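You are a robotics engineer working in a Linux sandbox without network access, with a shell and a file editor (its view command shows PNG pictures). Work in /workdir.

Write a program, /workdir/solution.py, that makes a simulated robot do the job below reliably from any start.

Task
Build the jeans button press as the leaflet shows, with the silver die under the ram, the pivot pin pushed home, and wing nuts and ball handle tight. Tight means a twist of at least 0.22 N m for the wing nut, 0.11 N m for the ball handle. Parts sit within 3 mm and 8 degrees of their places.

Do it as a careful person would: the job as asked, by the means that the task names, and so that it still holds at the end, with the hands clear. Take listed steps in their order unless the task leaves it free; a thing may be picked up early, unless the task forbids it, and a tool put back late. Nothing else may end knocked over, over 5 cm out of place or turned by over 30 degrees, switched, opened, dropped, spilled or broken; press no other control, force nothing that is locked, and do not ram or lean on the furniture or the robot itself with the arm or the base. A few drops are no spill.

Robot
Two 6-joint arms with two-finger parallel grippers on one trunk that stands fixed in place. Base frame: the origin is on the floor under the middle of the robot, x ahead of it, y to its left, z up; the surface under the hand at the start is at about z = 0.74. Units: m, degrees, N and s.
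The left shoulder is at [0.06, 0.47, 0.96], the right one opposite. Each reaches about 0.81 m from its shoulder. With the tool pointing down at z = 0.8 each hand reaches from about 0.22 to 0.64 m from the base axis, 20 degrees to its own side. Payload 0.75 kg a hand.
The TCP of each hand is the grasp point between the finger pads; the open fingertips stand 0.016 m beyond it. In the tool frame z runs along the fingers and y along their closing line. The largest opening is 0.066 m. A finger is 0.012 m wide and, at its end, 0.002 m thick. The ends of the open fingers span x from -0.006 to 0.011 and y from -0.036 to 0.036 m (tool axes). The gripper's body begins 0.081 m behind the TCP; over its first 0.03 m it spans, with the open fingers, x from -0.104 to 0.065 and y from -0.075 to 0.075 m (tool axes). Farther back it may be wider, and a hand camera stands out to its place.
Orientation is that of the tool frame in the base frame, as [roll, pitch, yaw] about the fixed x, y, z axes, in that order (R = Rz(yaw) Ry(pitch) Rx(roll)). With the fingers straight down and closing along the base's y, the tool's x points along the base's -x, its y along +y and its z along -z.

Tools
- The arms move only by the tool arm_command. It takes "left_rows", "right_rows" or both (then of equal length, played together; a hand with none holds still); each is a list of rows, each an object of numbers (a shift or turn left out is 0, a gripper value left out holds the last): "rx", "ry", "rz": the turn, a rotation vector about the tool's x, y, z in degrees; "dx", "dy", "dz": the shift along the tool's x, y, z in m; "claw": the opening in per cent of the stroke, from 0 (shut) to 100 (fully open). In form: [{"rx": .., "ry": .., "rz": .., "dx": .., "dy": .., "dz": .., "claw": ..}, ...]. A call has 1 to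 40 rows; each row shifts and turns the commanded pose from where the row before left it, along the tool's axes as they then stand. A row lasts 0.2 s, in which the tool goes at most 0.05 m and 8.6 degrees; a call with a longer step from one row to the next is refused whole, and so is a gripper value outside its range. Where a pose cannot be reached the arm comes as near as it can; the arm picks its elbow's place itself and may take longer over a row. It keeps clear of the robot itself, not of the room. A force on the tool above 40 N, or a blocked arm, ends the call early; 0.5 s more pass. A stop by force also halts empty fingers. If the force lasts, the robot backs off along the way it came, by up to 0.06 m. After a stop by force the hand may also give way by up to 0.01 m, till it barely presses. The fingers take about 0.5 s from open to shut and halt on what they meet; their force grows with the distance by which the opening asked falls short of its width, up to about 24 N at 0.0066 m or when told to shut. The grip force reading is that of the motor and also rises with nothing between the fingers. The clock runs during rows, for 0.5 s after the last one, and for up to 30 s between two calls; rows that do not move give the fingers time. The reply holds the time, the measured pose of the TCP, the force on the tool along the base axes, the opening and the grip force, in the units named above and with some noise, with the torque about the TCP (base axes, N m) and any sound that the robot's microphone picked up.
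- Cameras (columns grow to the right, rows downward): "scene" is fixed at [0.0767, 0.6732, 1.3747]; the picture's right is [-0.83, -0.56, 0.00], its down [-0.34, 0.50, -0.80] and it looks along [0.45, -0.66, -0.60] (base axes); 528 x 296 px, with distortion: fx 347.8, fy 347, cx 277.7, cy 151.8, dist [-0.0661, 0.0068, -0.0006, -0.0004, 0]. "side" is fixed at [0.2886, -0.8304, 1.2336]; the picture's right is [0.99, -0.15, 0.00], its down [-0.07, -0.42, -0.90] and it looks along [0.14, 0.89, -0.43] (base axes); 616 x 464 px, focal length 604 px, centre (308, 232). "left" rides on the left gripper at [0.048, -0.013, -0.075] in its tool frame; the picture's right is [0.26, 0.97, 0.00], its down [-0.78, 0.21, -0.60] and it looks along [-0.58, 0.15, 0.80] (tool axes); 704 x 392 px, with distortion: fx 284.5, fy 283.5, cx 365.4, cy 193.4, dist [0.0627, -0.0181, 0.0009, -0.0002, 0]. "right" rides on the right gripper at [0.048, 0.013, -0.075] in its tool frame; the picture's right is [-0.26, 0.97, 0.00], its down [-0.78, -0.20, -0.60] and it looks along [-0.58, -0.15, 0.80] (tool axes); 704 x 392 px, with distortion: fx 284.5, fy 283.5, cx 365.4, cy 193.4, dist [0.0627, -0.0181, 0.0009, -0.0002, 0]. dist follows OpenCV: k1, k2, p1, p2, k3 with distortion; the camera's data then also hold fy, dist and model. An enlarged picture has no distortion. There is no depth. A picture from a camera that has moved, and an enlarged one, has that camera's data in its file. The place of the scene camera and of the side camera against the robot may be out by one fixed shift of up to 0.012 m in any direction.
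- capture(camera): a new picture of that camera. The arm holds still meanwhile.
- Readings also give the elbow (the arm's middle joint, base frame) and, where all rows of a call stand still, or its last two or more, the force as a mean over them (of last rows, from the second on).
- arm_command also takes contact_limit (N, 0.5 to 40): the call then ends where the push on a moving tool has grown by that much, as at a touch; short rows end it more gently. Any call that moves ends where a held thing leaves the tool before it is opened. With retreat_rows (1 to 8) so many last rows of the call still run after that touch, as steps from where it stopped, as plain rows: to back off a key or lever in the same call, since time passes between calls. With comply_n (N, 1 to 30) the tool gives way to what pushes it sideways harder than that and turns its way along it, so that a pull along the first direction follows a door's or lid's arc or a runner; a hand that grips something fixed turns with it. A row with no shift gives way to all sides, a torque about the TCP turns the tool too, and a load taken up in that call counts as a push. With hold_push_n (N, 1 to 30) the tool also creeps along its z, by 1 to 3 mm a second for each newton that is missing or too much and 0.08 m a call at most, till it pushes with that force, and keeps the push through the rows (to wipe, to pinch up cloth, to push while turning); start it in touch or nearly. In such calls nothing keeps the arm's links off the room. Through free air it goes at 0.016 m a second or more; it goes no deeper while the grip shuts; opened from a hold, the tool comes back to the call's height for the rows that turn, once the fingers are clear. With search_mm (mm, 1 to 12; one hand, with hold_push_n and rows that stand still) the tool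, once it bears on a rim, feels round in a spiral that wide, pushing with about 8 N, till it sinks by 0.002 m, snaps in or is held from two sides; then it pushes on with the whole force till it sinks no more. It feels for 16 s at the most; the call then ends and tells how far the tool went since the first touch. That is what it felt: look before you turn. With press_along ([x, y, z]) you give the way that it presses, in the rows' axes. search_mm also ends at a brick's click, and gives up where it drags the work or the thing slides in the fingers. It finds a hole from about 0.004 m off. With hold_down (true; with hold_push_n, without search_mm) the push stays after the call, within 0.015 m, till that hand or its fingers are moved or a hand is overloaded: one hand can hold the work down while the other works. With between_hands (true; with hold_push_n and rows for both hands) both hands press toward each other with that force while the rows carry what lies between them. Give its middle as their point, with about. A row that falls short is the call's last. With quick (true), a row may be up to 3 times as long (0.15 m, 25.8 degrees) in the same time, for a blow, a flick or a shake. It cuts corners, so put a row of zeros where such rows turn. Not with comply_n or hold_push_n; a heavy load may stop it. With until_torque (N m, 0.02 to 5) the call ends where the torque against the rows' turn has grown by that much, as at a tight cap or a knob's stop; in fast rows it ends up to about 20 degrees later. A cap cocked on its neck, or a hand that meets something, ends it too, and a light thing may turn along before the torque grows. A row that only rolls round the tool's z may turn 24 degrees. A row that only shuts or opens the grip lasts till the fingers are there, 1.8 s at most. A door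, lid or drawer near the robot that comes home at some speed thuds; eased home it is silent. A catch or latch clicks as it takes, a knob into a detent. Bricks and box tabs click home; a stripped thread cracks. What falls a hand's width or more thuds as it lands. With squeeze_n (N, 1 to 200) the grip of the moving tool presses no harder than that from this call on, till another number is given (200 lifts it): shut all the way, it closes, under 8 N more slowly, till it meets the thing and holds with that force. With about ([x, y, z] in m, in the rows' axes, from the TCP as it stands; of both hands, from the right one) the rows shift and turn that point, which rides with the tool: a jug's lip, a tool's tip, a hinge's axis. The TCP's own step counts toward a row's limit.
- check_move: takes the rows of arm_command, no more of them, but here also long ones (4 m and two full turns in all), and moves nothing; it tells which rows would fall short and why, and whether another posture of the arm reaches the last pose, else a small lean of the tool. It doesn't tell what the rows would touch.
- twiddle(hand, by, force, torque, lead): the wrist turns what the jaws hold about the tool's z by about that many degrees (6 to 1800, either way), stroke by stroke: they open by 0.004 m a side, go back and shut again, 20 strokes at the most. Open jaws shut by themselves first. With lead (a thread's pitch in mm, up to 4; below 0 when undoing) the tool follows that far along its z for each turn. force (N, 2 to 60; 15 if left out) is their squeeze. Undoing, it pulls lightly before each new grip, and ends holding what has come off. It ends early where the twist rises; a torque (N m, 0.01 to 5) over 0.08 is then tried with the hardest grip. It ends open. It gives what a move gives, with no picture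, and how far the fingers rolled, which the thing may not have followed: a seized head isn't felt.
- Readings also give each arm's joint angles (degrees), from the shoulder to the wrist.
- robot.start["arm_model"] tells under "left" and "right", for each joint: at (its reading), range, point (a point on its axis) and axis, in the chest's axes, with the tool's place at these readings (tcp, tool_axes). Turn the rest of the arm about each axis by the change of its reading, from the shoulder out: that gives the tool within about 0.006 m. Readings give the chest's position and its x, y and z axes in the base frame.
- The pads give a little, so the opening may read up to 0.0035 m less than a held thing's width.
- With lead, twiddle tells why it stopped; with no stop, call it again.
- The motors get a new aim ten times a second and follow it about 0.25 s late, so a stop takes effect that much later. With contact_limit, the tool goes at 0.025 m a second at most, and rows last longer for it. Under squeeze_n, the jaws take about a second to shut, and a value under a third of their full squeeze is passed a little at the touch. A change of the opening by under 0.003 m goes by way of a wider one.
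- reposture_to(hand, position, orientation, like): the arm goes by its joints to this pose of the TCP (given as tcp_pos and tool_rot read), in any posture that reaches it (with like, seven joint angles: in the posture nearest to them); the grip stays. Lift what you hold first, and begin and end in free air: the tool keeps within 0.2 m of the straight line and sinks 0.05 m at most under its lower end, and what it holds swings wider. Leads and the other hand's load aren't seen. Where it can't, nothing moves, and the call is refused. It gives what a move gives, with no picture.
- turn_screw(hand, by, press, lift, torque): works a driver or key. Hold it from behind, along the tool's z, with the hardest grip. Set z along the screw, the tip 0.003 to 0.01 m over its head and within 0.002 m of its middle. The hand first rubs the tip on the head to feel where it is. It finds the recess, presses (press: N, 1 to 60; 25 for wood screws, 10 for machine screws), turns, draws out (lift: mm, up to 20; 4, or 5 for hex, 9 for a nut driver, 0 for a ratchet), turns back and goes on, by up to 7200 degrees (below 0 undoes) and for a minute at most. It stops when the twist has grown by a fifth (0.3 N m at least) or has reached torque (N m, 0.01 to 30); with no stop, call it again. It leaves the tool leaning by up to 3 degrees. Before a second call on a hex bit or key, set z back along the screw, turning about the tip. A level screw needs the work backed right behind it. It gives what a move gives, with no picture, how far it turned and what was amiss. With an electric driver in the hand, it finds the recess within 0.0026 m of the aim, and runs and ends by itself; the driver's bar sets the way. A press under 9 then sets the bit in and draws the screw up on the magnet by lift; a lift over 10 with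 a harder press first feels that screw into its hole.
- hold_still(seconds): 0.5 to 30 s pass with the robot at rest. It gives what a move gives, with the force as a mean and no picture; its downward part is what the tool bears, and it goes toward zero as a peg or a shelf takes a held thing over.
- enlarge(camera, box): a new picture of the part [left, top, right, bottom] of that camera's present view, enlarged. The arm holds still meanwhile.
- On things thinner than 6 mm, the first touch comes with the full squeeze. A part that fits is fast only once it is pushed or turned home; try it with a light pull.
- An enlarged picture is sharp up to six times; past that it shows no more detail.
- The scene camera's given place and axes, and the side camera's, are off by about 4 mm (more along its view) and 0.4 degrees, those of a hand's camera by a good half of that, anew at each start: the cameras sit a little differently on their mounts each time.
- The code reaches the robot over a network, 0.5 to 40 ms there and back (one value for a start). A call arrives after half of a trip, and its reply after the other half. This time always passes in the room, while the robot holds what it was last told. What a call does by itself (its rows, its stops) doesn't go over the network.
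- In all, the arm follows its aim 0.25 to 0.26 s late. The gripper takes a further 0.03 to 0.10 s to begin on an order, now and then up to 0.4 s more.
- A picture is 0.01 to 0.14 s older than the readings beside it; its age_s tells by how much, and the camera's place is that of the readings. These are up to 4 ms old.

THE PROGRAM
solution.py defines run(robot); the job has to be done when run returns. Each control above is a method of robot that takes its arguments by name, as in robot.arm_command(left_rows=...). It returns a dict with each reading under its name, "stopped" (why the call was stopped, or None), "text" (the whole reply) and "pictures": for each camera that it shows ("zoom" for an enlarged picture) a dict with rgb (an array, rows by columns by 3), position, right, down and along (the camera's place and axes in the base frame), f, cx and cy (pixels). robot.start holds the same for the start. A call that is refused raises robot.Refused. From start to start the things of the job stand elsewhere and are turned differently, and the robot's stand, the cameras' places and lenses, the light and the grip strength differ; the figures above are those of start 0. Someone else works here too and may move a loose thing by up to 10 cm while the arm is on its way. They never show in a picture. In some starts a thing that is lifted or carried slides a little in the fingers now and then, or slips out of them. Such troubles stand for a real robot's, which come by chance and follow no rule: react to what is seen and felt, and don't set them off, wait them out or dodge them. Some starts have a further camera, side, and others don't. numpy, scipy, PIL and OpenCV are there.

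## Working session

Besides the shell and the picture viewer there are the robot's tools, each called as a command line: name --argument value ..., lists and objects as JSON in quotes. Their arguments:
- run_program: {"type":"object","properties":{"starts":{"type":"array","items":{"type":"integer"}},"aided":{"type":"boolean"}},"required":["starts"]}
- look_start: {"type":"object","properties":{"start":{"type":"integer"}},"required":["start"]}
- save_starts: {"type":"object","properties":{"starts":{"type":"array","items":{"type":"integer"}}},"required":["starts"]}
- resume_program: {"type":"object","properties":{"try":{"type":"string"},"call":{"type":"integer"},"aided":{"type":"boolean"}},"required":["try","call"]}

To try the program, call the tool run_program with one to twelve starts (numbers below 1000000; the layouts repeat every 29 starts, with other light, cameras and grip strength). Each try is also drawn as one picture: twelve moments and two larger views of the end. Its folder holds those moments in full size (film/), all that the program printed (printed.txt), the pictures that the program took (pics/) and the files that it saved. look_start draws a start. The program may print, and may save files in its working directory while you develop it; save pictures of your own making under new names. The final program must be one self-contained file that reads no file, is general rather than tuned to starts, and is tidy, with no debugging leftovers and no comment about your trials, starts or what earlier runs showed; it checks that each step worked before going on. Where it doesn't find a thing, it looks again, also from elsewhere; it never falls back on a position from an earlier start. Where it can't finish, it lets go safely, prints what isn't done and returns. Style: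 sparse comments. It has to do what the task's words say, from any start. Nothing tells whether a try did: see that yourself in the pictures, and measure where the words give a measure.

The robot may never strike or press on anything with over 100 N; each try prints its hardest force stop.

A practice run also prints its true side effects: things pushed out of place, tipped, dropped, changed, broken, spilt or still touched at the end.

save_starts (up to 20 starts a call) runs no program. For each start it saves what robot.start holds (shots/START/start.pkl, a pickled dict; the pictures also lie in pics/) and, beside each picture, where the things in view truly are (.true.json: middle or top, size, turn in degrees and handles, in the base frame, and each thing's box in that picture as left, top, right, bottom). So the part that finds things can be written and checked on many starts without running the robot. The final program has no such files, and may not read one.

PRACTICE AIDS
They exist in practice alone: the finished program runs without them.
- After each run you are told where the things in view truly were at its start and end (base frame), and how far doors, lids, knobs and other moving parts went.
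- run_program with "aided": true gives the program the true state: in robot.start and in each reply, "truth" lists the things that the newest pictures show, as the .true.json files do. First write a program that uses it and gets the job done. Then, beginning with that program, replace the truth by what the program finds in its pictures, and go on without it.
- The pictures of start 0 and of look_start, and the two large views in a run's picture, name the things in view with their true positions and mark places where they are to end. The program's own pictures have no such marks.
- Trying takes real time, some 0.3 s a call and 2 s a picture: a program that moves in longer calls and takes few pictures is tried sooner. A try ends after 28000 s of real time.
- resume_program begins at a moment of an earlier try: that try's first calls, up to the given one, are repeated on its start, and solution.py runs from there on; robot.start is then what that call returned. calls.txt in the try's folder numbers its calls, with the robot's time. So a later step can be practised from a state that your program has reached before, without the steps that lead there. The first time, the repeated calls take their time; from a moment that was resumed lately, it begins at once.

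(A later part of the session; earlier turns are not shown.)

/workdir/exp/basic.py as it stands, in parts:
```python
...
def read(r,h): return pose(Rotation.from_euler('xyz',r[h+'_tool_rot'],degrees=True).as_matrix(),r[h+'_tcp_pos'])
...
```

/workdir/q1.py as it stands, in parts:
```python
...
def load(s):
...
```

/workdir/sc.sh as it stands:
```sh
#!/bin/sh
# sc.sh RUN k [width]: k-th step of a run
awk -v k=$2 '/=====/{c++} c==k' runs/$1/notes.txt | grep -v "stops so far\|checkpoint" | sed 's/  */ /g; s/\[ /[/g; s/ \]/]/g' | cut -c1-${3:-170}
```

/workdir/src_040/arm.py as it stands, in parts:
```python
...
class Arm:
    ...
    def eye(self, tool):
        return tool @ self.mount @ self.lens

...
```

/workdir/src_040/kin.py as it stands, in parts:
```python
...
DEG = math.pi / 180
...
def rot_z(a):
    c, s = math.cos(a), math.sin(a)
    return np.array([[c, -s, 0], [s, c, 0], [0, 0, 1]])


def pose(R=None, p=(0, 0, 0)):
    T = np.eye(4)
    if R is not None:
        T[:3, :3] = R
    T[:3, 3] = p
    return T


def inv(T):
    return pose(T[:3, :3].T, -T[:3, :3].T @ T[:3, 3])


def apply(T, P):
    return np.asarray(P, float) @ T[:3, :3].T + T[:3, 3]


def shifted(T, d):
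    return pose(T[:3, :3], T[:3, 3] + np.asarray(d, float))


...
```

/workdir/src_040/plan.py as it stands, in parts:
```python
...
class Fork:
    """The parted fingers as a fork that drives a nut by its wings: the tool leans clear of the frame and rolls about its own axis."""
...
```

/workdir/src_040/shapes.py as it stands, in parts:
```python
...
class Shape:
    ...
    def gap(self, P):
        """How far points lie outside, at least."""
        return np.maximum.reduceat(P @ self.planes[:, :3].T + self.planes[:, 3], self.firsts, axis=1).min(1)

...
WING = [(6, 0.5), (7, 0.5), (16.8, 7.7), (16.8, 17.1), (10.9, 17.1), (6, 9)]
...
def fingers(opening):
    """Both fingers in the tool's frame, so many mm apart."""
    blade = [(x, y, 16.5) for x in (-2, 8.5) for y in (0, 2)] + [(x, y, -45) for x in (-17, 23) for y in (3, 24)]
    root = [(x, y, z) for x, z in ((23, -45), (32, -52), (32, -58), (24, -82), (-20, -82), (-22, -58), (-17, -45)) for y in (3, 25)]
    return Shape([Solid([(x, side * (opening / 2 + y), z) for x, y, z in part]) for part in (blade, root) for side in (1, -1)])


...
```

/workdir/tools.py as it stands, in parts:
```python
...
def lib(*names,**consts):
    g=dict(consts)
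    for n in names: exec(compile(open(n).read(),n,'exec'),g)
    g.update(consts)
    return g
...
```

```bash
cd /workdir && export OMP_NUM_THREADS=1 && B=1 python ov3.py 3 0.66 040_start334:418,444,447,458,479,482,485,486,489 && python - <<'EOF'
import pickle,numpy as np
log=pickle.load(open('runs/040_start334/log.pkl','rb'))
last=None
for n,name,kw,r in log:
    for t in r.get('truth') or []:
        if t['name']=='wing nut' and t['centre'][1]<0 and str(t)!=last: last=str(t); print(n,t['centre'],t['size'],t['yaw'],t['tilt'])
EOF
sed -n 100,135p src/shapes.py | cut -c1-200
```

```text
0 [0.303, -0.232, 0.746] [0.034, 0.014, 0.018] 175.0 121
428 [0.302, -0.233, 0.747] [0.034, 0.014, 0.018] 176.0 119
429 [0.301, -0.231, 0.78] [0.034, 0.014, 0.018] 176.0 119
431 [0.359, -0.168, 0.784] [0.034, 0.014, 0.018] 11.0 116
432 [0.368, -0.158, 0.784] [0.034, 0.014, 0.018] -19.0 116
434 [0.37, -0.16, 0.764] [0.034, 0.014, 0.018] -21.0 117
435 [0.372, -0.161, 0.759] [0.034, 0.014, 0.018] -20.0 118
436 [0.373, -0.16, 0.756] [0.034, 0.014, 0.018] -20.0 117
437 [0.372, -0.16, 0.753] [0.034, 0.014, 0.018] -20.0 117
438 [0.372, -0.16, 0.752] [0.034, 0.014, 0.018] -20.0 117
439 [0.372, -0.16, 0.752] [0.034, 0.014, 0.018] -20.0 118
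441 [0.372, -0.16, 0.752] [0.034, 0.014, 0.018] -20.0 118
442 [0.372, -0.16, 0.752] [0.034, 0.014, 0.018] -20.0 121
466 [0.373, -0.16, 0.752] [0.034, 0.014, 0.018] -20.0 121
467 [0.373, -0.158, 0.784] [0.034, 0.014, 0.018] -20.0 120
469 [0.37, -0.16, 0.784] [0.034, 0.014, 0.018] -39.0 120
471 [0.371, -0.161, 0.767] [0.034, 0.014, 0.018] -41.0 122
472 [0.372, -0.16, 0.761] [0.034, 0.014, 0.018] -41.0 122
473 [0.374, -0.159, 0.758] [0.034, 0.014, 0.018] -41.0 121
474 [0.373, -0.159, 0.756] [0.034, 0.014, 0.018] -41.0 122
475 [0.373, -0.161, 0.753] [0.034, 0.014, 0.018] -41.0 122
477 [0.373, -0.161, 0.752] [0.034, 0.014, 0.018] -41.0 121
                 [np.hstack([apply(T, edges[:, :2]), edges[:, 2:] @ T[:3, :3].T]) for shape, T in members for edges in shape.rings])


def die(radius, recess):
    return Shape([lathe([(3, 0), (3.8, 0.8), (3.8, 9.4)], sides=12), lathe([(radius, 9.4), (radius, 25.4)])],
                 [ring((0, 0, 25.4), recess)] if recess else [])


WING = [(6, 0.5), (7, 0.5), (16.8, 7.7), (16.8, 17.1), (10.9, 17.1), (6, 9)]
SHAPES = {
    'base': Shape([box(-124.8, 124.8, -54.8, 54.8, 0, 20), lathe([(3, 20), (3, 26), (2, 27)], 62, 13, 12)]
                  + [lathe([(3, 20), (3, 38), (2, 39)], x, 13, 12) for x in (-80, 90)],
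                  [ring((x, -35, 20), d) for x, d in ((-45, 8.6), (15, 8.6), (-27, 7.9), (33, 7.9))]),
    'frame': Shape([box(-99.9, 99.9, -24, 24, 0, 9.9), box(14.3, 41.7, -13, 13, 9.9, 146),
                    box(14.3, 41.7, 6.6, 13.4, 146, 170), box(14.3, 41.7, -13.4, -6.6, 146, 170),
                    slab([(0.5, 9.9), (14.3, 9.9), (14.3, 38.5)], -6, 6),
                    slab([(-17, 86), (14.3, 69), (14.3, 111), (-17, 106.7)], -9.5, 9.5), lathe([(16, 76.3), (16, 115)], -30.2)],
                   [ring((x, 0, 9.9), d) for x, d in ((-85, 7), (85, 7), (57, 7), (-30, 8.4))] + [ring((-30.2, 0, 115), 22.8)]
                   + [ring((28, 13.4 * s, 158.2), 6.5, (0, s, 0)) for s in (-1, 1)]),
    'washer': Shape([lathe([(9, 0), (9, 2)])], [ring((0, 0, 2), 7.4), ring((0, 0, 0), 7.4, -UP)]),
    'wing nut': Shape([lathe([(7, 0), (7, 8.9)]), slab(WING, -1.3, 1.3), slab([(-x, z) for x, z in WING], -1.3, 1.3)],
                      [ring((0, 0, 8.9), 6.8), ring((0, 0, 0), 6.8, -UP)]),
    'silver die': die(11, 0),
    'brass die': die(9, 8),
    'black die': die(9, 12),
    'spring': Shape([lathe([(9.2, 0.3), (9.2, 25.3)])], [ring((0, 0, 24.5), 14), ring((0, 0, 1), 14, -UP)]),
    'ram': Shape([lathe([(5, 0), (6, 1), (6, 74)], sides=16), lathe([(11, 74), (11, 85), (10, 86)])]),
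    'lever': Shape([slab([(-82, 0), (-82, 7.7), (-62, 7.7), (-62, 0)], -5.8, 5.8),
                    slab([(-62, 0), (-62, 7.7), (18, 19.8), (82, 19.8), (82, 0)], -5.8, 5.8),
                    lathe([(3, 7.7), (3, 15), (2, 16)], -72, 0, 12)], [ring((68.2, 5.8 * s, 10), 6.5, (0, s, 0)) for s in (-1, 1)], 0.3),
    'pin': Shape([lathe([(1.7, 0), (2.9, 2), (2.9, 31)], sides=12), lathe([(9.2, 31), (9.2, 49), (8.2, 50)], sides=6)]),
    'ball': Shape([lathe([(9, 0), (9, 9)]), lathe([(9, 9), (14.7, 14.5), (16, 21.5), (13, 30.2), (6, 35)])], [ring((0, 0, 0), 7, -UP)]),
    'board': Shape([box(-210, 210, -340, 340, -6, 0)]),
    'holders': Shape([box(-164, -156, 30, 110, 0, 8), box(-105, 55, 250, 290, 0, 14), box(93, 127, 183, 217, 0, 30)],
                     [ring((x, 270, 14), 8.6) for x in (-80, -25, 30)] + [ring((110, 200, 30), 13)]),
}
```

View /workdir/tmp/ov.png

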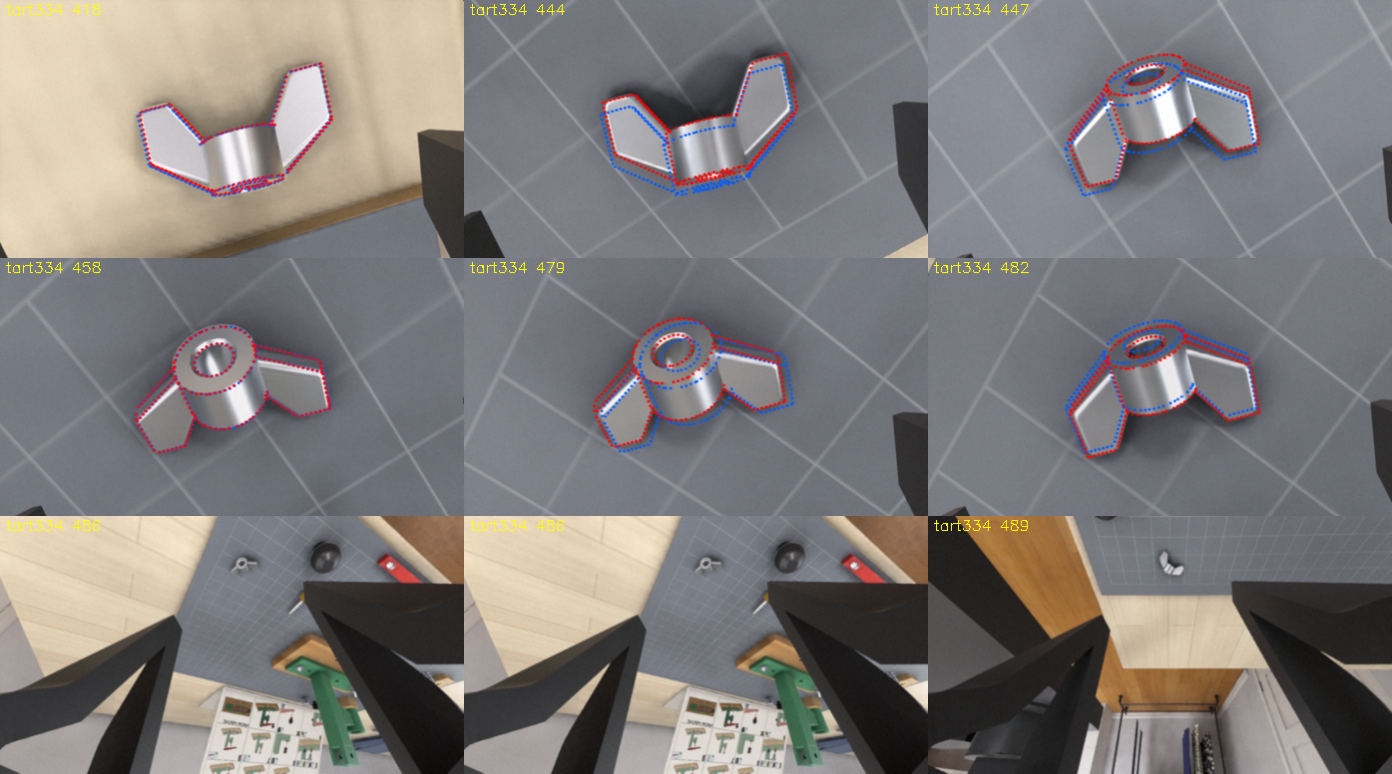

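```bash
cd /workdir && python - <<'EOF'
import glob,re,collections,numpy as np
ok=collections.defaultdict(list); bad=collections.defaultdict(list)
for d in sorted(glob.glob('runs/03[89]_*')+glob.glob('runs/040_*')):
    try: L=open(d+'/notes.txt').read().split('\n')
    except: continue
    for i,l in enumerate(L):
        m=re.match(r'\[\d+\]\s+fit ([a-z ]+) \[',l)
        if m and i+1<len(L):
            nx=L[i+1]; sh=float(l.split()[-3])
            if 'is not where it was' in nx or 'has not stayed' in nx: bad[m[1]].append((d[-3:],sh))
            elif 'width' in nx or 'plan' in nx or 'in the way' in nx: ok[m[1]].append(sh)
for k in ok: print(k,len(ok[k]),np.round(sorted(ok[k])[:6],2),bad[k])
f=collections.defaultdict(list)
for d in glob.glob('runs/039_*')+glob.glob('runs/040_*'):
    for l in open(d+'/notes.txt'):
        m=re.match(r'\[\d+\] found ([a-z ]+) \[.*\] (\S+) (\S+) rival',l)
        if m: f[m[1]].append(float(m[3]))
for k in f: print(k,np.round(sorted(f[k])[:9],2),'med %.2f'%np.median(f[k]))
EOF
./sc.sh 040_start337 11 200 | grep -vE " go " | cut -c1-170 | head -70
```

```text
lever 38 [0.55 0.55 0.64 0.64 0.66 0.66] []
frame 53 [0.51 0.55 0.62 0.64 0.64 0.66] [('rt1', 0.197), ('t10', 0.47), ('t10', 0.367), ('t15', 0.304), ('rt6', 0.353)]
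washer 50 [0.75 0.78 0.8  0.82 0.82 0.82] []
wing nut 58 [0.5  0.51 0.53 0.53 0.53 0.53] [('t15', 0.256), ('t15', 0.202), ('t15', 0.465), ('t15', 0.462), ('t15', 0.198), ('t15', 0.434), ('t15', 0.248), ('290', 0.162), ('297', 0.116), ('298', 0.108), ('305', 0.267), ('333', 0.264), ('334', 0.453), ('334', 0.447)]
silver die 26 [0.66 0.68 0.68 0.72 0.74 0.74] []
brass die 31 [0.72 0.74 0.76 0.77 0.77 0.77] []
black die 27 [0.74 0.76 0.84 0.84 0.85 0.86] []
spring 24 [0.54 0.54 0.56 0.58 0.59 0.59] []
ram 24 [0.64 0.66 0.7  0.71 0.72 0.75] []
pin 26 [0.7  0.72 0.73 0.73 0.74 0.74] []
ball 29 [0.71 0.72 0.73 0.74 0.74 0.75] [('t10', 0.218), ('t10', 0.165), ('t10', 0.254), ('t15', 0.161), ('t15', 0.157), ('rt7', 0.191)]
black die [0.24 0.28 0.28 0.28 0.31 0.31 0.32 0.32 0.32] med 0.34
silver die [0.16 0.18 0.23 0.24 0.26 0.26 0.27 0.27 0.33] med 0.36
washer [0.28 0.3  0.31 0.31 0.31 0.32 0.32 0.32 0.32] med 0.35
ball [0.19 0.22 0.24 0.25 0.26 0.26 0.26 0.27 0.28] med 0.32
pin [0.26 0.28 0.29 0.29 0.3  0.3  0.3  0.31 0.31] med 0.32
brass die [0.19 0.21 0.21 0.24 0.25 0.3  0.3  0.3  0.33] med 0.35
spring [0.2  0.2  0.23 0.24 0.25 0.26 0.26 0.27 0.27] med 0.29
ram [0.16 0.18 0.2  0.25 0.29 0.29 0.29 0.3  0.31] med 0.37
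wing nut [0.16 0.16 0.17 0.19 0.2  0.2  0.21 0.21 0.21] med 0.26
[877] ===== lever clock 1297
[877] plan lever right ((10, 0, 12), (0, 1, 0)) 50 1 2.13 True
[881] fit lever [0.5 -0.1 0.3] [-0.3 -0.1 0.] 0.798 259 1
[888] width 11.5 of 11.6 off [0.6 -0. 0.5]
[890] gauge lever [0.4 0.1 -0.2] [0.8 0.4 0.6] 0.858 1
[892] gauge lever [0. 0.1 -0.] [0.2 -0.6 0.1] 0.874 1
[894] aim [1.6 1.2 0.] [0. -0. 0.1] 0.997 21 1
[894] aim frame [0. 0. 0.] [0. 0. 0.] 0 0
[906] probe 0.9/8.7 1.4/5.0T 0.6/4.4 0.7/3.5T 0.6/2.8 0.7/2.8T 0.4/2.2 0.4/2.2 0.3/2.2 0.3/2.1W 0.9/0.6W 2.4/-2.9 met [-0.3 -0. 0.] turn [0.7 -1.2 -0.3]
[953] press 2.4/18.9 1.3/15.8 0.9/15.0 0.9/6.4 1.3/5.5 2.3/5.1 2.4/5.0 2.6/5.0 2.7/4.9 2.8/3.8 3.0/3.2 2.4/3.4 2.3/3.3 2.4/3.3 5.2/3.1 5.9/3.0 6.7/2.1 7.0/2.2 6.8/2.4 6.3
[954] gauge lever [0.9 -0.1 0.2] [-0.7 -24.8 -0.4] 0.602 154
[957] gauge lever [-0.3 -0. 0.3] [-0.2 0.2 -0.6] 0.605 1
[959] aim [0.6 0.5 0.] [0. -0. -0.3] 0.91 8 1
[959] aim frame [0. 0. 0.] [0. 0. 0.] 0 0
[959] SETBACK the lever has shifted too far in the fingers 
[964] gauge lever [0.5 0.1 -0.1] [0.6 3.6 -0.4] 0.697 1
[973] press 2.2/9.9 2.5/8.1 1.5/1.8 1.3/0.1 1.0/-0.8 0.8/-2.1 0.8/-2.2 0.8/-2.4 turn [-0.3 0.4 -0.3]
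[977] fit lever [0.2 -1.6 0.3] [-0. -0.4 0.2] 0.549 245 1
[977] plan lever right ((10, 0, 12), (0, 1, 0)) 50 -1 2.8 True
[980] fit lever [-3.4 -5.9 -0.4] [-0.3 0.4 0.1] 0.767 224 1
[986] width 11.5 of 11.6 off [-0.6 -0.1 0.1]
[988] gauge lever [0.9 0. -0.1] [0.3 -0.1 -0.2] 0.835 1
[990] gauge lever [0. 0. -0.] [0.1 -0.1 -0.] 0.849 1
[991] aim [0.8 -0.2 -0.] [-0. -0. -0.3] 0.654 32 1
[991] aim frame [0. 0. 0.] [0. 0. 0.] 0 0
[1003] probe 1.1/8.4T 0.8/6.6 0.4/3.3 0.2/0.3 0.5/0.2 0.7/-1.3 0.5/-1.4 0.5/-1.4 0.7/-2.4 0.7/-2.5 0.7/-2.5 0.7/-2.6 met [0.4 0.3 0.] turn [0.2 -0.5 -0.6]
[1032] press 0.5/19.2 0.8/18.3 1.2/15.3 1.2/11.8 0.9/4.2 1.0/3.8 0.9/3.4 1.0/3.3 3.3/2.1 4.5/1.3 5.1/1.0 6.0/0.5 6.0/0.8 5.2/2.4 5.7/1.9 5.1/2.5 5.1/2.5 5.1/2.5 4.7/2.7 4
[1033] gauge: hidden
[1036] gauge lever [-0.6 0.3 -0.] [-0.2 23. 0.4] 0.597 154
[1037] aim [1.2 -1. 0.5] [0. 0. -0.3] 0.587 56 1
[1037] aim frame [0. 0. 0.] [0. 0. 0.] 0 0
[1037] SETBACK the lever has shifted too far in the fingers 
[1041] gauge lever [0. -0. 0.7] [-0.1 -0.4 -0.3] 0.729 1
[1047] press 0.7/8.2 1.0/2.6 1.3/0.7 1.7/-1.5 0.4/-2.6 turn [-0.4 0.7 0.2]
[1051] fit lever [-7.6 -2.8 -0.4] [-0.1 0.4 -0.] 0.552 224 1
[1051] plan lever right ((10, 0, 12), (0, 1, 0)) 50 -1 5.3 True
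[1054] fit lever [-1.6 -0.9 -0.2] [-0.1 -0.3 -0.] 0.655 227 1
[1060] width 11.5 of 11.6 off [-0.2 0.1 -0.]
[1062] gauge lever [-0.8 -0. 0.8] [0.5 0.1 -0.1] 0.811 1
[1064] gauge lever [0.1 0. 0.] [0.1 0.2 0.] 0.878 1
[1065] aim [4.3 0.6 0.1] [-0. -0. -1.] 0.224 31 1
[1065] aim frame [0. 0. 0.] [0. 0. 0.] 0 0
[1070] probe 0.8/5.7T 0.2/5.9 1.2/1.4 1.4/-2.5 1.8/-4.7 met [0.6 1.1 0.] turn [0.5 -0.8 0.3]
[1075] press 1.2/17.1 0.9/10.9 1.2/6.4 1.2/-0.2 1.0/-0.5 1.0/-0.7 turn [-0.2 -0.2 -1.1]
[1076] gauge: hidden
[1079] gauge lever [0.1 -0. 0.1] [0.1 0.1 -0.] 0.908 1
[1080] aim [5.5 6.8 1.] [0.1 -0. -1.4] 0.0836 43 1
[1080] aim frame [0. 0. 0.] [0. 0. 0.] 0 0
[1092] probe 0.8/5.7T 0.3/6.1 0.4/5.1 0.6/5.0 1.0/0.1 0.8/-0.0 0.9/-0.0 1.0/-0.1W 2.0/-0.1W 2.1/-0.2W 2.0/-1.9W 0.5/-2.7 met [-0.5 0.8 0.] turn [-0.3 -1.6 0.5]
[1100] press 1.0/19.1 1.3/16.2 1.2/11.9 1.5/10.0 1.5/2.7 1.2/0.9 1.1/-0.8 1.0/-0.7 1.3/-0.9 turn [-0.8 -0.3 -2.4]
[1101] gauge lever [8.1 0.3 1.1] [-0.9 -6.2 -0.5] 0.593 154
[1105] fit lever [-1.4 0.1 -0.7] [-1.4 0.4 2.3] 0.388 216 2
[1107] aim [2.3 -1.7 -0.9] [-0.4 -0.1 -0.8] 0.386 453 7
[1107] SETBACK the press is not where it was 
[1115] base [524. -21.1 745.9] [0. 2.9 -0.1] [0.58, 0.52]
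[1115] base [524. -21.1 745.9] [0. 2.9 -0.1] [0.58, 0.52, 0.26, 0.24]
[1115] base [524. -21.1 745.9] [0. 2.9 -0.1] [0.58, 0.52, 0.26, 0.24, 0.36, 0.34]
[1115] base [524. -21.1 745.9] [0. 2.9 -0.1] [0.58, 0.52, 0.26, 0.24, 0.36, 0.34, 0.45, 0.42]
[1115] base [524. -21.1 745.9] [0. 2.9 -0.1] [0.58, 0.52, 0.26, 0.24, 0.36, 0.34, 0.45, 0.42, 0.58, 0.52]
[1115] plan lever left ((10, 0, 12), (0, 1, 0)) -70 -1 1.78 True
[1118] fit lever [-2.6 1.4 -0.2] [-0.3 -0.3 1.5] 0.665 238 1
[1128] width 11.5 of 11.6 off [-0.3 -0.4 0.1]
[1130] gauge lever [0.3 -0. 0.] [0.4 2. 0.8] 0.786 1
[1132] gauge lever [0.5 -0. 0.3] [0.2 1.8 -0.3] 0.876 1
[1134] aim [-1.5 -1.9 0.3] [0.1 0. -1.2] 0.791 94 1
[1134] aim frame [-0. -0.2 -0.2] [-0. -0. -0.] 0.841 120
[1149] probe 0.6/6.6 0.5/6.5 1.7/5.2T 1.0/4.6T 0.3/6.0 0.4/5.6 0.3/4.5 0.9/3.9T 0.9/4.0T 0.5/2.3 0.7/0.8 0.7/-1.0 0.6/-2.2 0.7/-5.0 met [-0.3 -0.6 -0.] turn [-0.9 -0.5 0.
[1158] press 0.3/16.8 0.4/10.3 1.5/8.4 1.5/6.3 0.8/0.8 1.3/0.5 1.1/-0.2 1.0/-0.7 1.0/-0.7 0.8/-1.0 turn [-0.9 0.4 -0.2]
[1159] gauge lever [0.4 0. 0.1] [-0.4 1.2 0.4] 0.849 1
[1163] fit lever [0.1 -2. 0.4] [0.4 -0.4 -0.3] 0.758 244 1
```

```bash
cd /workdir && cat > t6.py <<'EOF'
import glob,re,sys,collections
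rows=collections.defaultdict(list)
for d in sorted(glob.glob(sys.argv[1])):
    L=open(d+'/notes.txt').read().split('\n'); kind=None; cur=None; k=0
    for i,l in enumerate(L):
        if '=====' in l:
            k+=1; kind='%02d '%k+l.split('===== ')[1].split(' clock')[0][:10]; cur=[]; rows[kind].append((d[-3:],cur))
        elif kind and re.search(r'\]\s+(probe|lower) ',l):
            prev=[p for p in L[i-4:i] if re.search(r'\]\s+aim',p)]
            cur.append(prev[-2].split()[-2]+'/'+prev[-1].split()[-1] if len(prev)>1 else '?')
        elif kind and 'heard' in l: cur.append(l.split('heard:')[1].split()[0].upper())
        elif kind and 'SETBACK' in l: cur.append('SB')
for kind,rs in rows.items():
    if kind[:2]!='14': print(kind,' '.join(r+':'+','.join(c) for r,c in rs))
EOF
python t6.py 'runs/040_*'
```

```text
01 frame 320:30/30 321:120/120 322:231/232 323:169/169,213/213 324:116/116,0/17 325:118/118 328:285/285 330:291/291 333:165/165 334:95/95 336:251/251 337:81/82
02 washer 320:323/320 321:419/419 322:523/409 323:365/357 324:413/343 325:405/439 328:372/306 330:350/355 333:513/421 334:584/511 336:398/330 337:411/347
03 washer 320:428/374 321:382/343 322:328/276 323:382/345 324:440/378 325:387/265 328:374/322 330:489/280 333:401/333 334:324/273 336:382/311 337:478/322
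04 wing nut 320:671/755,667/761 321:539/518 322:395/421 323:228/303 324:666/698 325:398/397 328:651/770 330:503/396 333:SB,512/458 334:464/361 336:420/363 337:641/668
05 wing nut 320:495/406 321:481/397 322:375/427,SB 323:491/363 324:505/433 325:529/316 328:498/321 330:491/374 333:501/394 334:SB,SB 336:285/234 337:502/402
06 silver die 320:251/271 321:232/241 322:436/614 323:492/675 324:265/301 325:248/303 328:223/252 330:268/254 333:234/241 334:390/233 336:257/273 337:205/240
07 brass die 320:334/502 321:445/245 322:464/217 323:331/705 324:259/356 325:445/251 328:226/331 330:522/491 333:443/261 334:447/237 336:213/279 337:447/449
08 black die 320:555/315 321:576/320 322:481/286 323:309/324 324:464/423 325:531/208 328:291/344 330:327/359 333:497/287 334:566/380 336:352/357 337:445/279
09 spring 320:230/280 321:295/346 322:367/370 323:167/219 324:223/301 325:298/322 328:207/257 330:321/422 333:283/331 334:379/390 336:181/288 337:113/156
10 ram 320:274/319 321:262/263 322:456/669 323:0/0 324:340/360 325:231/267,248/257 328:271/289 330:122/121 333:253/259 334:466/658 336:158/40 337:290/341
11 lever 320:67/0 321:102/107 322:SB,130/129 323:100/67 324:106/61 325:243/234 328:86/16 330:83/57,87/60 333:250/240 334:150/158 336:77/61 337:21/0,SB,32/0,SB,31/0,43/0,SB,94/120
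12 pin 320:356/0,THUD,SB,316/274 321:413/386 322:378/361 323:348/406 324:333/218 325:293/0 328:376/0,THUD,SB 330:321/385 333:303/255 334:225/212 336:233/221 337:212/186
13 ball 320:0/693,0/694 321:0/698 322:249/639 323:0/698 324:0/701 325:75/715,184/665 330:0/704 333:242/627 334:499/742,456/733,SB,295/580 336:0/709 337:66/726
```

```bash
cd /workdir && export OMP_NUM_THREADS=1 && sed -n 1,98p src/shapes.py | grep -n "def \|class " ; cat > k7.py <<'EOF'
from tools import *
np.set_printoptions(precision=1,suppress=True,legacy='1.25')
g=lib(*[f'src/{n}.py' for n in 'kin cam shapes fit arm scene plan'.split()],note=lambda *a:0,stash=lambda **k:0); globals().update(g)
W=np.array(WING); pts=[]
for a,b in zip(W,np.roll(W,-1,0)):
    for t in np.linspace(0,1,12,endpoint=False):
        p=a+(b-a)*t; pts+=[(s*p[0],y,p[1]) for s in (1,-1) for y in (-1.3,1.3)]
for x in np.arange(7,16.8,1.):
    for z in np.arange(1,17.1,1.):
        if z>0.5+(x-7)*.735 and z<9+(x-6)*1.65: pts+=[(s*x,y,z) for s in (1,-1) for y in (-1.3,1.3)]
wing=np.array(pts)/1000
hub=np.array([(7*math.cos(a),7*math.sin(a),z) for a in np.arange(0,6.28,.2) for z in (0,2,4,6,8.9)])/1000
def run(tilt,err,opening=21,show=False):
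    f=Fork(None,tilt*DEG,0.); F=fingers(opening); S=np.eye(4)
    spin=0; w=None; worst=0; hubw=0; trace=[]
    for spin in np.arange(0,-400,-4)*DEG:
        T=shifted(f.pose(S,spin,opening/1000),np.divide(err,1000)); I=inv(T)
        if w is None: w=spin+20*DEG
        gaps=[]
        for k in range(0,41,1):
            gp=F.gap(apply(I@pose(rot_z(w-k*DEG)),wing)).min(); gaps.append(gp)
            if gp>-0.0001: break
        k=int(np.argmax(gaps)); w-=k*DEG
        worst=min(worst,gaps[k]); hubw=min(hubw,F.gap(apply(I,hub)).min()); trace.append(((w-spin)/DEG,gaps[k]*1e3))
    t=np.array(trace)
    if show: print(t[::3,0].round(),t[::3,1])
    return '%3.0f..%3.0f w%.1f h%.1f'%(t[20:,0].min(),t[20:,0].max(),worst*1e3,hubw*1e3)
if __name__=='__main__':
  for tilt in (18,24,30,33):
    for op in (21,):
        for z in (0,2,4):
            print(tilt,op,z,' | '.join(run(tilt,(x,y,z),op) for x,y in ((0,0),(2,0),(-2,0),(0,2),(0,-2))))
EOF
timeout 500 python k7.py
```

```text
3:class Solid:
6:    def __init__(self, corners):
18:def box(x0, x1, y0, y1, z0, z1):
22:def slab(outline, y0, y1):
26:def lathe(profile, x=0, y=0, sides=24):
31:def ring(centre, diameter, normal=UP):
40:class Shape:
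43:    def __init__(self, solids, rings=(), lengthwise=1.0):
55:    def decks(self):
60:    def gap(self, P):
64:    def hides(self, P, eye, grow=-0.0002):
72:    def outline(self, eye, count):
86:    def skin(self):
97:def joined(members):
18 21 0  39.. 49 w-0.1 h0.0 |  32.. 50 w-0.1 h0.0 |  35.. 47 w-0.1 h-0.8 |  40.. 46 w-0.1 h0.0 |  34.. 45 w-0.1 h0.0
18 21 2  42.. 51 w-0.1 h0.0 |  35.. 50 w-0.1 h0.0 |  35.. 48 w-0.1 h-0.8 |  42.. 46 w-0.1 h0.0 |  36.. 46 w-0.1 h0.0
18 21 4  45.. 51 w-0.1 h0.0 |  39.. 52 w-0.1 h0.0 |  35.. 49 w-0.1 h-0.8 |  44.. 49 w-0.1 h0.0 |  39.. 48 w-0.1 h0.0
24 21 0  36.. 50 w-0.1 h0.0 |  30.. 51 w-0.1 h0.0 |  32.. 47 w-0.1 h-1.2 |  39.. 46 w-0.1 h-0.2 |  31.. 44 w-0.1 h-0.2
24 21 2  40.. 51 w-0.1 h0.0 |  34.. 52 w-0.1 h0.0 |  32.. 47 w-0.1 h-1.2 |  43.. 46 w-0.1 h-0.2 |  34.. 44 w-0.1 h-0.2
24 21 4  44.. 51 w-0.1 h0.0 |  38.. 53 w-0.1 h0.0 |  32.. 48 w-0.1 h-1.2 |  43.. 49 w-0.1 h-0.2 |  37.. 47 w-0.1 h-0.2
30 21 0  33.. 51 w-0.1 h-0.0 |  27.. 52 w-0.1 h0.0 |  29.. 48 w-0.1 h-1.2 |  37.. 47 w-0.1 h-0.5 |  28.. 42 w-0.1 h-0.5
30 21 2  37.. 51 w-0.1 h-0.0 |  32.. 54 w-0.1 h0.0 |  29.. 48 w-0.1 h-1.2 |  42.. 47 w-0.1 h-0.5 |  32.. 43 w-0.1 h-0.5
30 21 4  42.. 51 w-0.1 h-0.0 |  36.. 54 w-0.1 h0.0 |  29.. 48 w-0.1 h-1.2 |  43.. 51 w-0.1 h-0.5 |  35.. 47 w-0.1 h-0.5
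33 21 0  32.. 51 w-0.1 h-0.2 |  26.. 53 w-0.1 h0.0 |  29.. 49 w-0.1 h-1.2 |  36.. 48 w-0.1 h-0.5 |  26.. 42 w-0.1 h-0.5
33 21 2  36.. 51 w-0.1 h-0.2 |  31.. 54 w-0.1 h0.0 |  29.. 49 w-0.1 h-1.2 |  40.. 48 w-0.1 h-0.5 |  30.. 43 w-0.1 h-0.5
33 21 4  41.. 51 w-0.1 h-0.2 |  36.. 54 w-0.1 h0.0 |  29.. 49 w-0.1 h-1.2 |  42.. 59 w-0.1 h-0.5 |  34.. 48 w-0.1 h-0.5
```

```bash
cd /workdir && for r in 040_start320 040_start321 040_start322 040_start323 040_start324 040_start325 040_start330 040_start333 040_start334 040_start336 040_start337 039_start290 039_start291 039_start297 039_start298 039_start300 039_start303 039_start305; do ./sc.sh $r 13 400 | awk -v r=${r:9} '/aim lever/{al=$0} /probe/{n=split($0,a," met "); p=a[1]; sub(/.*probe /,"",p); m=split(p,b," "); pr=b[1] ".." b[m] "(" m ")"} /start thread/{st=$NF} /pull/{pl=$0; sub(/.*pull /,"",pl)} /followed/{f=$3" "$4" "$5; getline; t=$0; sub(/.*ball /,"",t); sub(/\|.*/,"",t); print r, pr, "st",st, pl, "F", f, t}'; done | cut -c1-190; ./sc.sh 040_start334 13 200 | grep -vE " go |watch|piece" | head -34 | cut -c1-170
```

```text
320 1.9/9.4T..0.1/-0.7(16) st 54 [-4.7 0.1 9.] moved [-4.8 -0.1 8.5] seen -4.91 F 1.02 0.164 313 [-112.3 1.1 189.] yaw 181 tilt 7 
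320 0.6/8.1..0.8/-2.2(14) st 66 [1.9 -0. 9.] moved [2.9 -0.9 6.6] seen -7.22 F 1 0.714 299 [-110.3 3.2 186.] yaw 169 tilt 2 
321 1.1/10.1..0.7/-2.0(23) st 36 [-0.3 -0. 9.] moved [-0.2 -1.2 8.2] seen -7.41 F 1.04 0.778 288 [-111. 3. 187.] yaw -65 tilt 3 
322 1.0/10.8..1.2/-3.4(9) st 90 [-5. 0.4 9.] moved [-6.3 -0.4 6.7] seen 7.4 F 0.914 0.772 72 [-111.1 -0.4 188.] yaw 168 tilt 4 
323 3.4/6.6T..0.3/-2.2(12) st 78 [3.3 0. 9.] moved [3.1 -0.3 8.] seen -8.3 F 0.948 0.673 238 [-110. 4. 187.] yaw 145 tilt 3 
324 2.8/7.8T..0.3/-1.9(13) st 72 [4.5 0.1 9.] moved [5.6 -1.2 7.4] seen -9.25 F 0.949 0.658 233 [-109.7 4.8 188.] yaw -80 tilt 3 
325 2.7/1.2..0.7/-3.4(6) st 84 [-5. 0.3 6.] moved [-4.8 -0.4 5.3] seen 4.59 F 0.434 0.477 193 [-110.7 -2.5 189.] yaw 110 tilt 4 
325 4.7/14.0T..4.7/-3.1(28) st 72 [-5. 0.3 6.] moved [-4.7 0.3 6.2] seen 4.35 F 0.894 0.405 108 [-111.6 -2.4 184.] yaw 107 tilt 3 
330 0.7/16.2..0.9/-1.9(13) st 72 [4. 0.1 9.] moved [4.9 -0.6 8.1] seen -9.4 F 0.891 0.613 233 [-109.4 4.7 187.] yaw 173 tilt 3 
333 0.6/10.3..0.7/-2.7(8) st 78 [-4.3 0.1 9.] moved [-4.8 -0.9 6.2] seen 5.8 F 0.833 0.733 68 [-110.2 -2.8 189.] yaw -73 tilt 4 
334 2.4/8.2T..0.6/-3.3(12) st 132 [5. -0.1 9.] moved [5.8 -0.3 7.7] seen -6.54 F 0.0427 0.891 160 [-111.4 8.1 189.] yaw -63 tilt 13 
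334 1.6/7.0T..0.5/-2.7(19) st 138 [5. -0.1 9.] moved [6.8 -1.5 11.2] seen -7.82 F 0.0699 0.85 182 [-111.4 8.1 194.] yaw -68 tilt 14 
334 1.8/9.9T..1.4/-4.7(16) st 114 [0.7 -0. 9.] moved [0.1 -2. 9.3] seen 3.64 F 0.984 0.881 181 [-109.2 -2.8 190.] yaw 61 tilt 4 
336 0.2/10.3..0.6/-2.1(19) st 78 [3.5 0. 9.] moved [3.3 -1.6 9.1] seen -8.63 F 0.851 0.74 223 [-110.7 3.8 189.] yaw -47 tilt 4 
337 2.7/8.2T..0.5/-2.7(13) st 72 [-5. 0.1 6.] moved [-5.7 -0.4 3.1] seen 5.09 F 1.12 0.451 142 [-111.2 -1.9 187.] yaw 18 tilt 3 
290 0.4/9.3..0.8/-0.6(18) st 54 [0.9 -0. 9.] moved [1.3 -1.1 7.6] seen -7.47 F 1.03 0.697 333 [-111.3 2.1 188.] yaw -80 tilt 3 
291 2.5/6.4T..1.1/-2.6(12) st 48 [4.9 -0.8 9.] moved [5.4 -1.3 6.5] seen -8.34 F 1.09 0.785 330 [-109.6 1.8 186.] yaw 194 tilt 3 
297 1.3/10.0T..0.4/-3.0(17) st 144 [-5. 0.2 6.] moved [-3.3 -1.1 9.3] seen 2.38 F 2.29 0.674 84 [-109.5 -0.6 189.] yaw -57 tilt 4 
298 1.2/10.3T..3.7/-2.2(21) st 36 [1.5 -0.1 9.] moved [3.6 -1.6 7.7] seen -8.51 F 1.05 0.852 334 [-111.1 4.5 187.] yaw 105 tilt 3 
300 0.5/9.2..3.4/-1.9(14) st 36 [-3.3 0. 9.] moved [-2.4 -1.2 10.] seen -8.56 F 1.08 0.845 336 [-111.3 3.1 188.] yaw 225 tilt 4 
303 2.1/10.6T..0.2/-1.1(21) st 24 [1.7 -0.1 9.] moved [1.9 -1.3 7.4] seen -7.22 F 1.03 0.772 309 [-110.7 1.8 187.] yaw 6 tilt 3 
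305 1.7/8.5T..0.9/-2.6(18) st 144 [3.6 -0.1 9.] moved [3.9 -1. 8.7] seen -5.13 F 0.805 0.834 146 [-109.3 5.2 187.] yaw -83 tilt 3 
[953] ===== ball clock 1555
[953] plan ball left ((0, 0, 21.5), (0, 1, 0)) 20 1 0.124 True
[956] fit ball [0.1 -0.1 -1.3] [-0. -0.1 0.5] 0.91 151 1
[966] width 29.9 of 32 off [-0.7 -0.2 0.4]
[968] gauge ball [-0.1 0.2 -1.] [0.3 1.1 0.2] 0.869 3
[970] gauge ball [-0.4 -0.1 1.1] [0.4 0.5 0.1] 0.87 3
[970] peek 32 150
[973] aim [1. 0.2 1.4] [0. 0.3 0.4] 0.734 499 1
[973] aim lever [-1.5 -1.9 3.9] [-1.4 0.2 -0.3] 0.778 742
[985] probe 2.4/8.2T 0.8/8.9 2.0/7.6T 0.2/6.0 0.6/5.9 0.6/3.3T 0.6/3.4 0.7/3.3T 0.8/1.3 0.7/0.6 0.8/-0.4 0.6/-3.3 met [0.8 0.1 -0.] turn [-0.3 -1.3 1.]
[985] start thread 132
[992] pull [5. -0.1 9.] moved [5.8 -0.3 7.7] seen -6.54
[993] followed 0.0427 0.891 160
[993] TRUE ball [-111.4 8.1 189.] yaw -63 tilt 13 | base [481. 130. 765.] -91
[999] gauge ball [-0.1 0. 0.2] [0.3 0.2 0.1] 0.868 3
[999] peek 32 150
[1002] aim [0.4 -0.8 1.4] [0.2 0.3 -0.1] 0.746 456 1
[1002] aim lever [-1.3 0.4 0.3] [-0.5 0.2 0.6] 0.738 733
[1021] probe 1.6/7.0T 1.9/7.5T 1.6/7.7T 0.8/8.2 1.3/8.4T 0.2/6.7 0.4/6.6 0.8/5.0T 1.6/3.3T 0.8/3.3T 0.6/3.3T 0.4/3.4 1.2/3.2T 1.1/1.7T 0.2/1.2 0.4/-0.0 1.0/-0.0 1.5/-1.1 
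[1021] start thread 138
[1029] pull [5. -0.1 9.] moved [6.8 -1.5 11.2] seen -7.82
[1030] followed 0.0699 0.85 182
[1030] TRUE ball [-111.4 8.1 194.] yaw -68 tilt 14 | base [481. 130. 765.] -91
[1030] SETBACK out of reach 
[1034] gauge ball [0. -0. 0.] [0.4 -0.1 0.1] 0.89 3
[1040] press 0.5/8.8 0.5/4.0 0.5/1.9 0.5/1.4 0.5/1.3 0.5/1.3 turn [-0.1 -0.1 -0.1]
[1044] fit ball [4.2 5.6 -1.] [-0.1 0.1 1.5] 0.888 144 7
[1044] plan ball left ((0, 0, 21.5), (0, 1, 0)) 0 1 0.105 True
[1047] fit ball [-0.7 -0. 0.3] [0.1 0.1 2.5] 0.859 141 1
[1053] width 29.9 of 32 off [1.2 -0. -0.]
[1055] gauge ball [0.1 0.1 -0.7] [-0.1 0.1 -0.] 0.84 3
[1057] gauge ball [0. -0. -0.1] [0. 0.2 0.] 0.846 3
[1057] peek 22 0
[1060] aim [1.2 -0. 1.1] [-0.1 0.3 -0.1] 0.707 295 1
```

```bash
cd /workdir && ls && wc -l src/*.py && cat mk.sh && cat exp/full.py
```

```text
al.py
an1.py
an2.py
an3.py
an4.py
an5.py
an6.py
b1.py
bl.py
c0.py
c1.py
c2.py
c3.py
c4.py
chk_search.py
creep.py
d1.py
d2.py
ed.py
exp
exp_old
f0.py
f1.py
f2.py
f3.py
f4.py
f5.py
g1.py
g2.py
g3.py
g4.py
h1.py
h2.py
j1.py
j2.py
j3.py
jl.py
k1.py
k2.py
k3.py
k4.py
k5.py
k6.py
k7.py
lay.py
lg.py
lv.py
m2.py
m3.py
m4.py
m5.py
m6.py
m7.py
meas.py
mk.sh
mkstates.py
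mkstates_old.py
mock.py
mont.py
mv.py
ns.py
ns2.py
nt.sh
o1.py
ov.py
ov2.py
ov3.py
p1.py
p2.py
p3.py
p4.py
p5.py
p6.py
pics
pk.py
plot.py
q1.py
q2.py
q3.py
r1.py
r2.py
rf.py
runs
sc.sh
sec.py
shots
solution.py
src
src_034
src_036
src_039
src_040
src_040pre
src_bak_0300
start0
t1.py
t2.py
t3.py
t4.py
t5.py
t6.py
tmp
tools.py
tw.py
ut.py
   400 src/arm.py
   169 src/cam.py
   101 src/devlog.py
   301 src/find.py
    82 src/fit.py
  1073 src/job.py
   135 src/kin.py
   451 src/plan.py
   258 src/scene.py
   152 src/shapes.py
  3122 total
#!/bin/sh
# mk.sh files... : dev build
cd /workdir; cat src/kin.py src/cam.py src/shapes.py src/fit.py src/arm.py src/scene.py src/plan.py $(ls src/find.py 2>/dev/null) src/job.py src/devlog.py "$@" > solution.py && python -c "compile(open('solution.py').read(),'s','exec')"


def capped(b, seconds, step, *arguments):
    ROBOT.limit = ROBOT.clock + seconds
    try:
        ok = b.persist(step, *arguments)
    except Overtime:
        ok = False
        note('OVERTIME')
    ROBOT.limit = 1e9
    if not ok:
        note('FAILED', step.__name__)
        try:
            b.let_go()
        except Exception as trouble:
            blame(trouble)
    return ok


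def main(robot, b=None, first=0):
    undone = []
    if b is None:
        b = Builder(robot)
        if not capped(b, 600, b.survey):
            return
        checkpoint(b, 'survey')
        capped(b, 400, b.stage)
    for k, part in list(enumerate(b.scene.parts))[first:]:
        note('=====', part.kind, 'clock', int(ROBOT.clock))
        if ROBOT.clock > 2000:
            undone.append('time')
            break
        if not capped(b, 520 if part.kind in TIGHT else 330, b.mount, part):
            undone.append(part.kind)
            if part.kind in ('frame', 'lever') or part.kind == 'pin' and not part.built:
                break
        checkpoint(b, str(k))
    else:
        note('===== look over', int(ROBOT.clock))
        if not capped(b, 150, b.look_over):
            undone.append('check')
    b.finish()
    note('UNDONE', undone)
    print('undone', undone)
```

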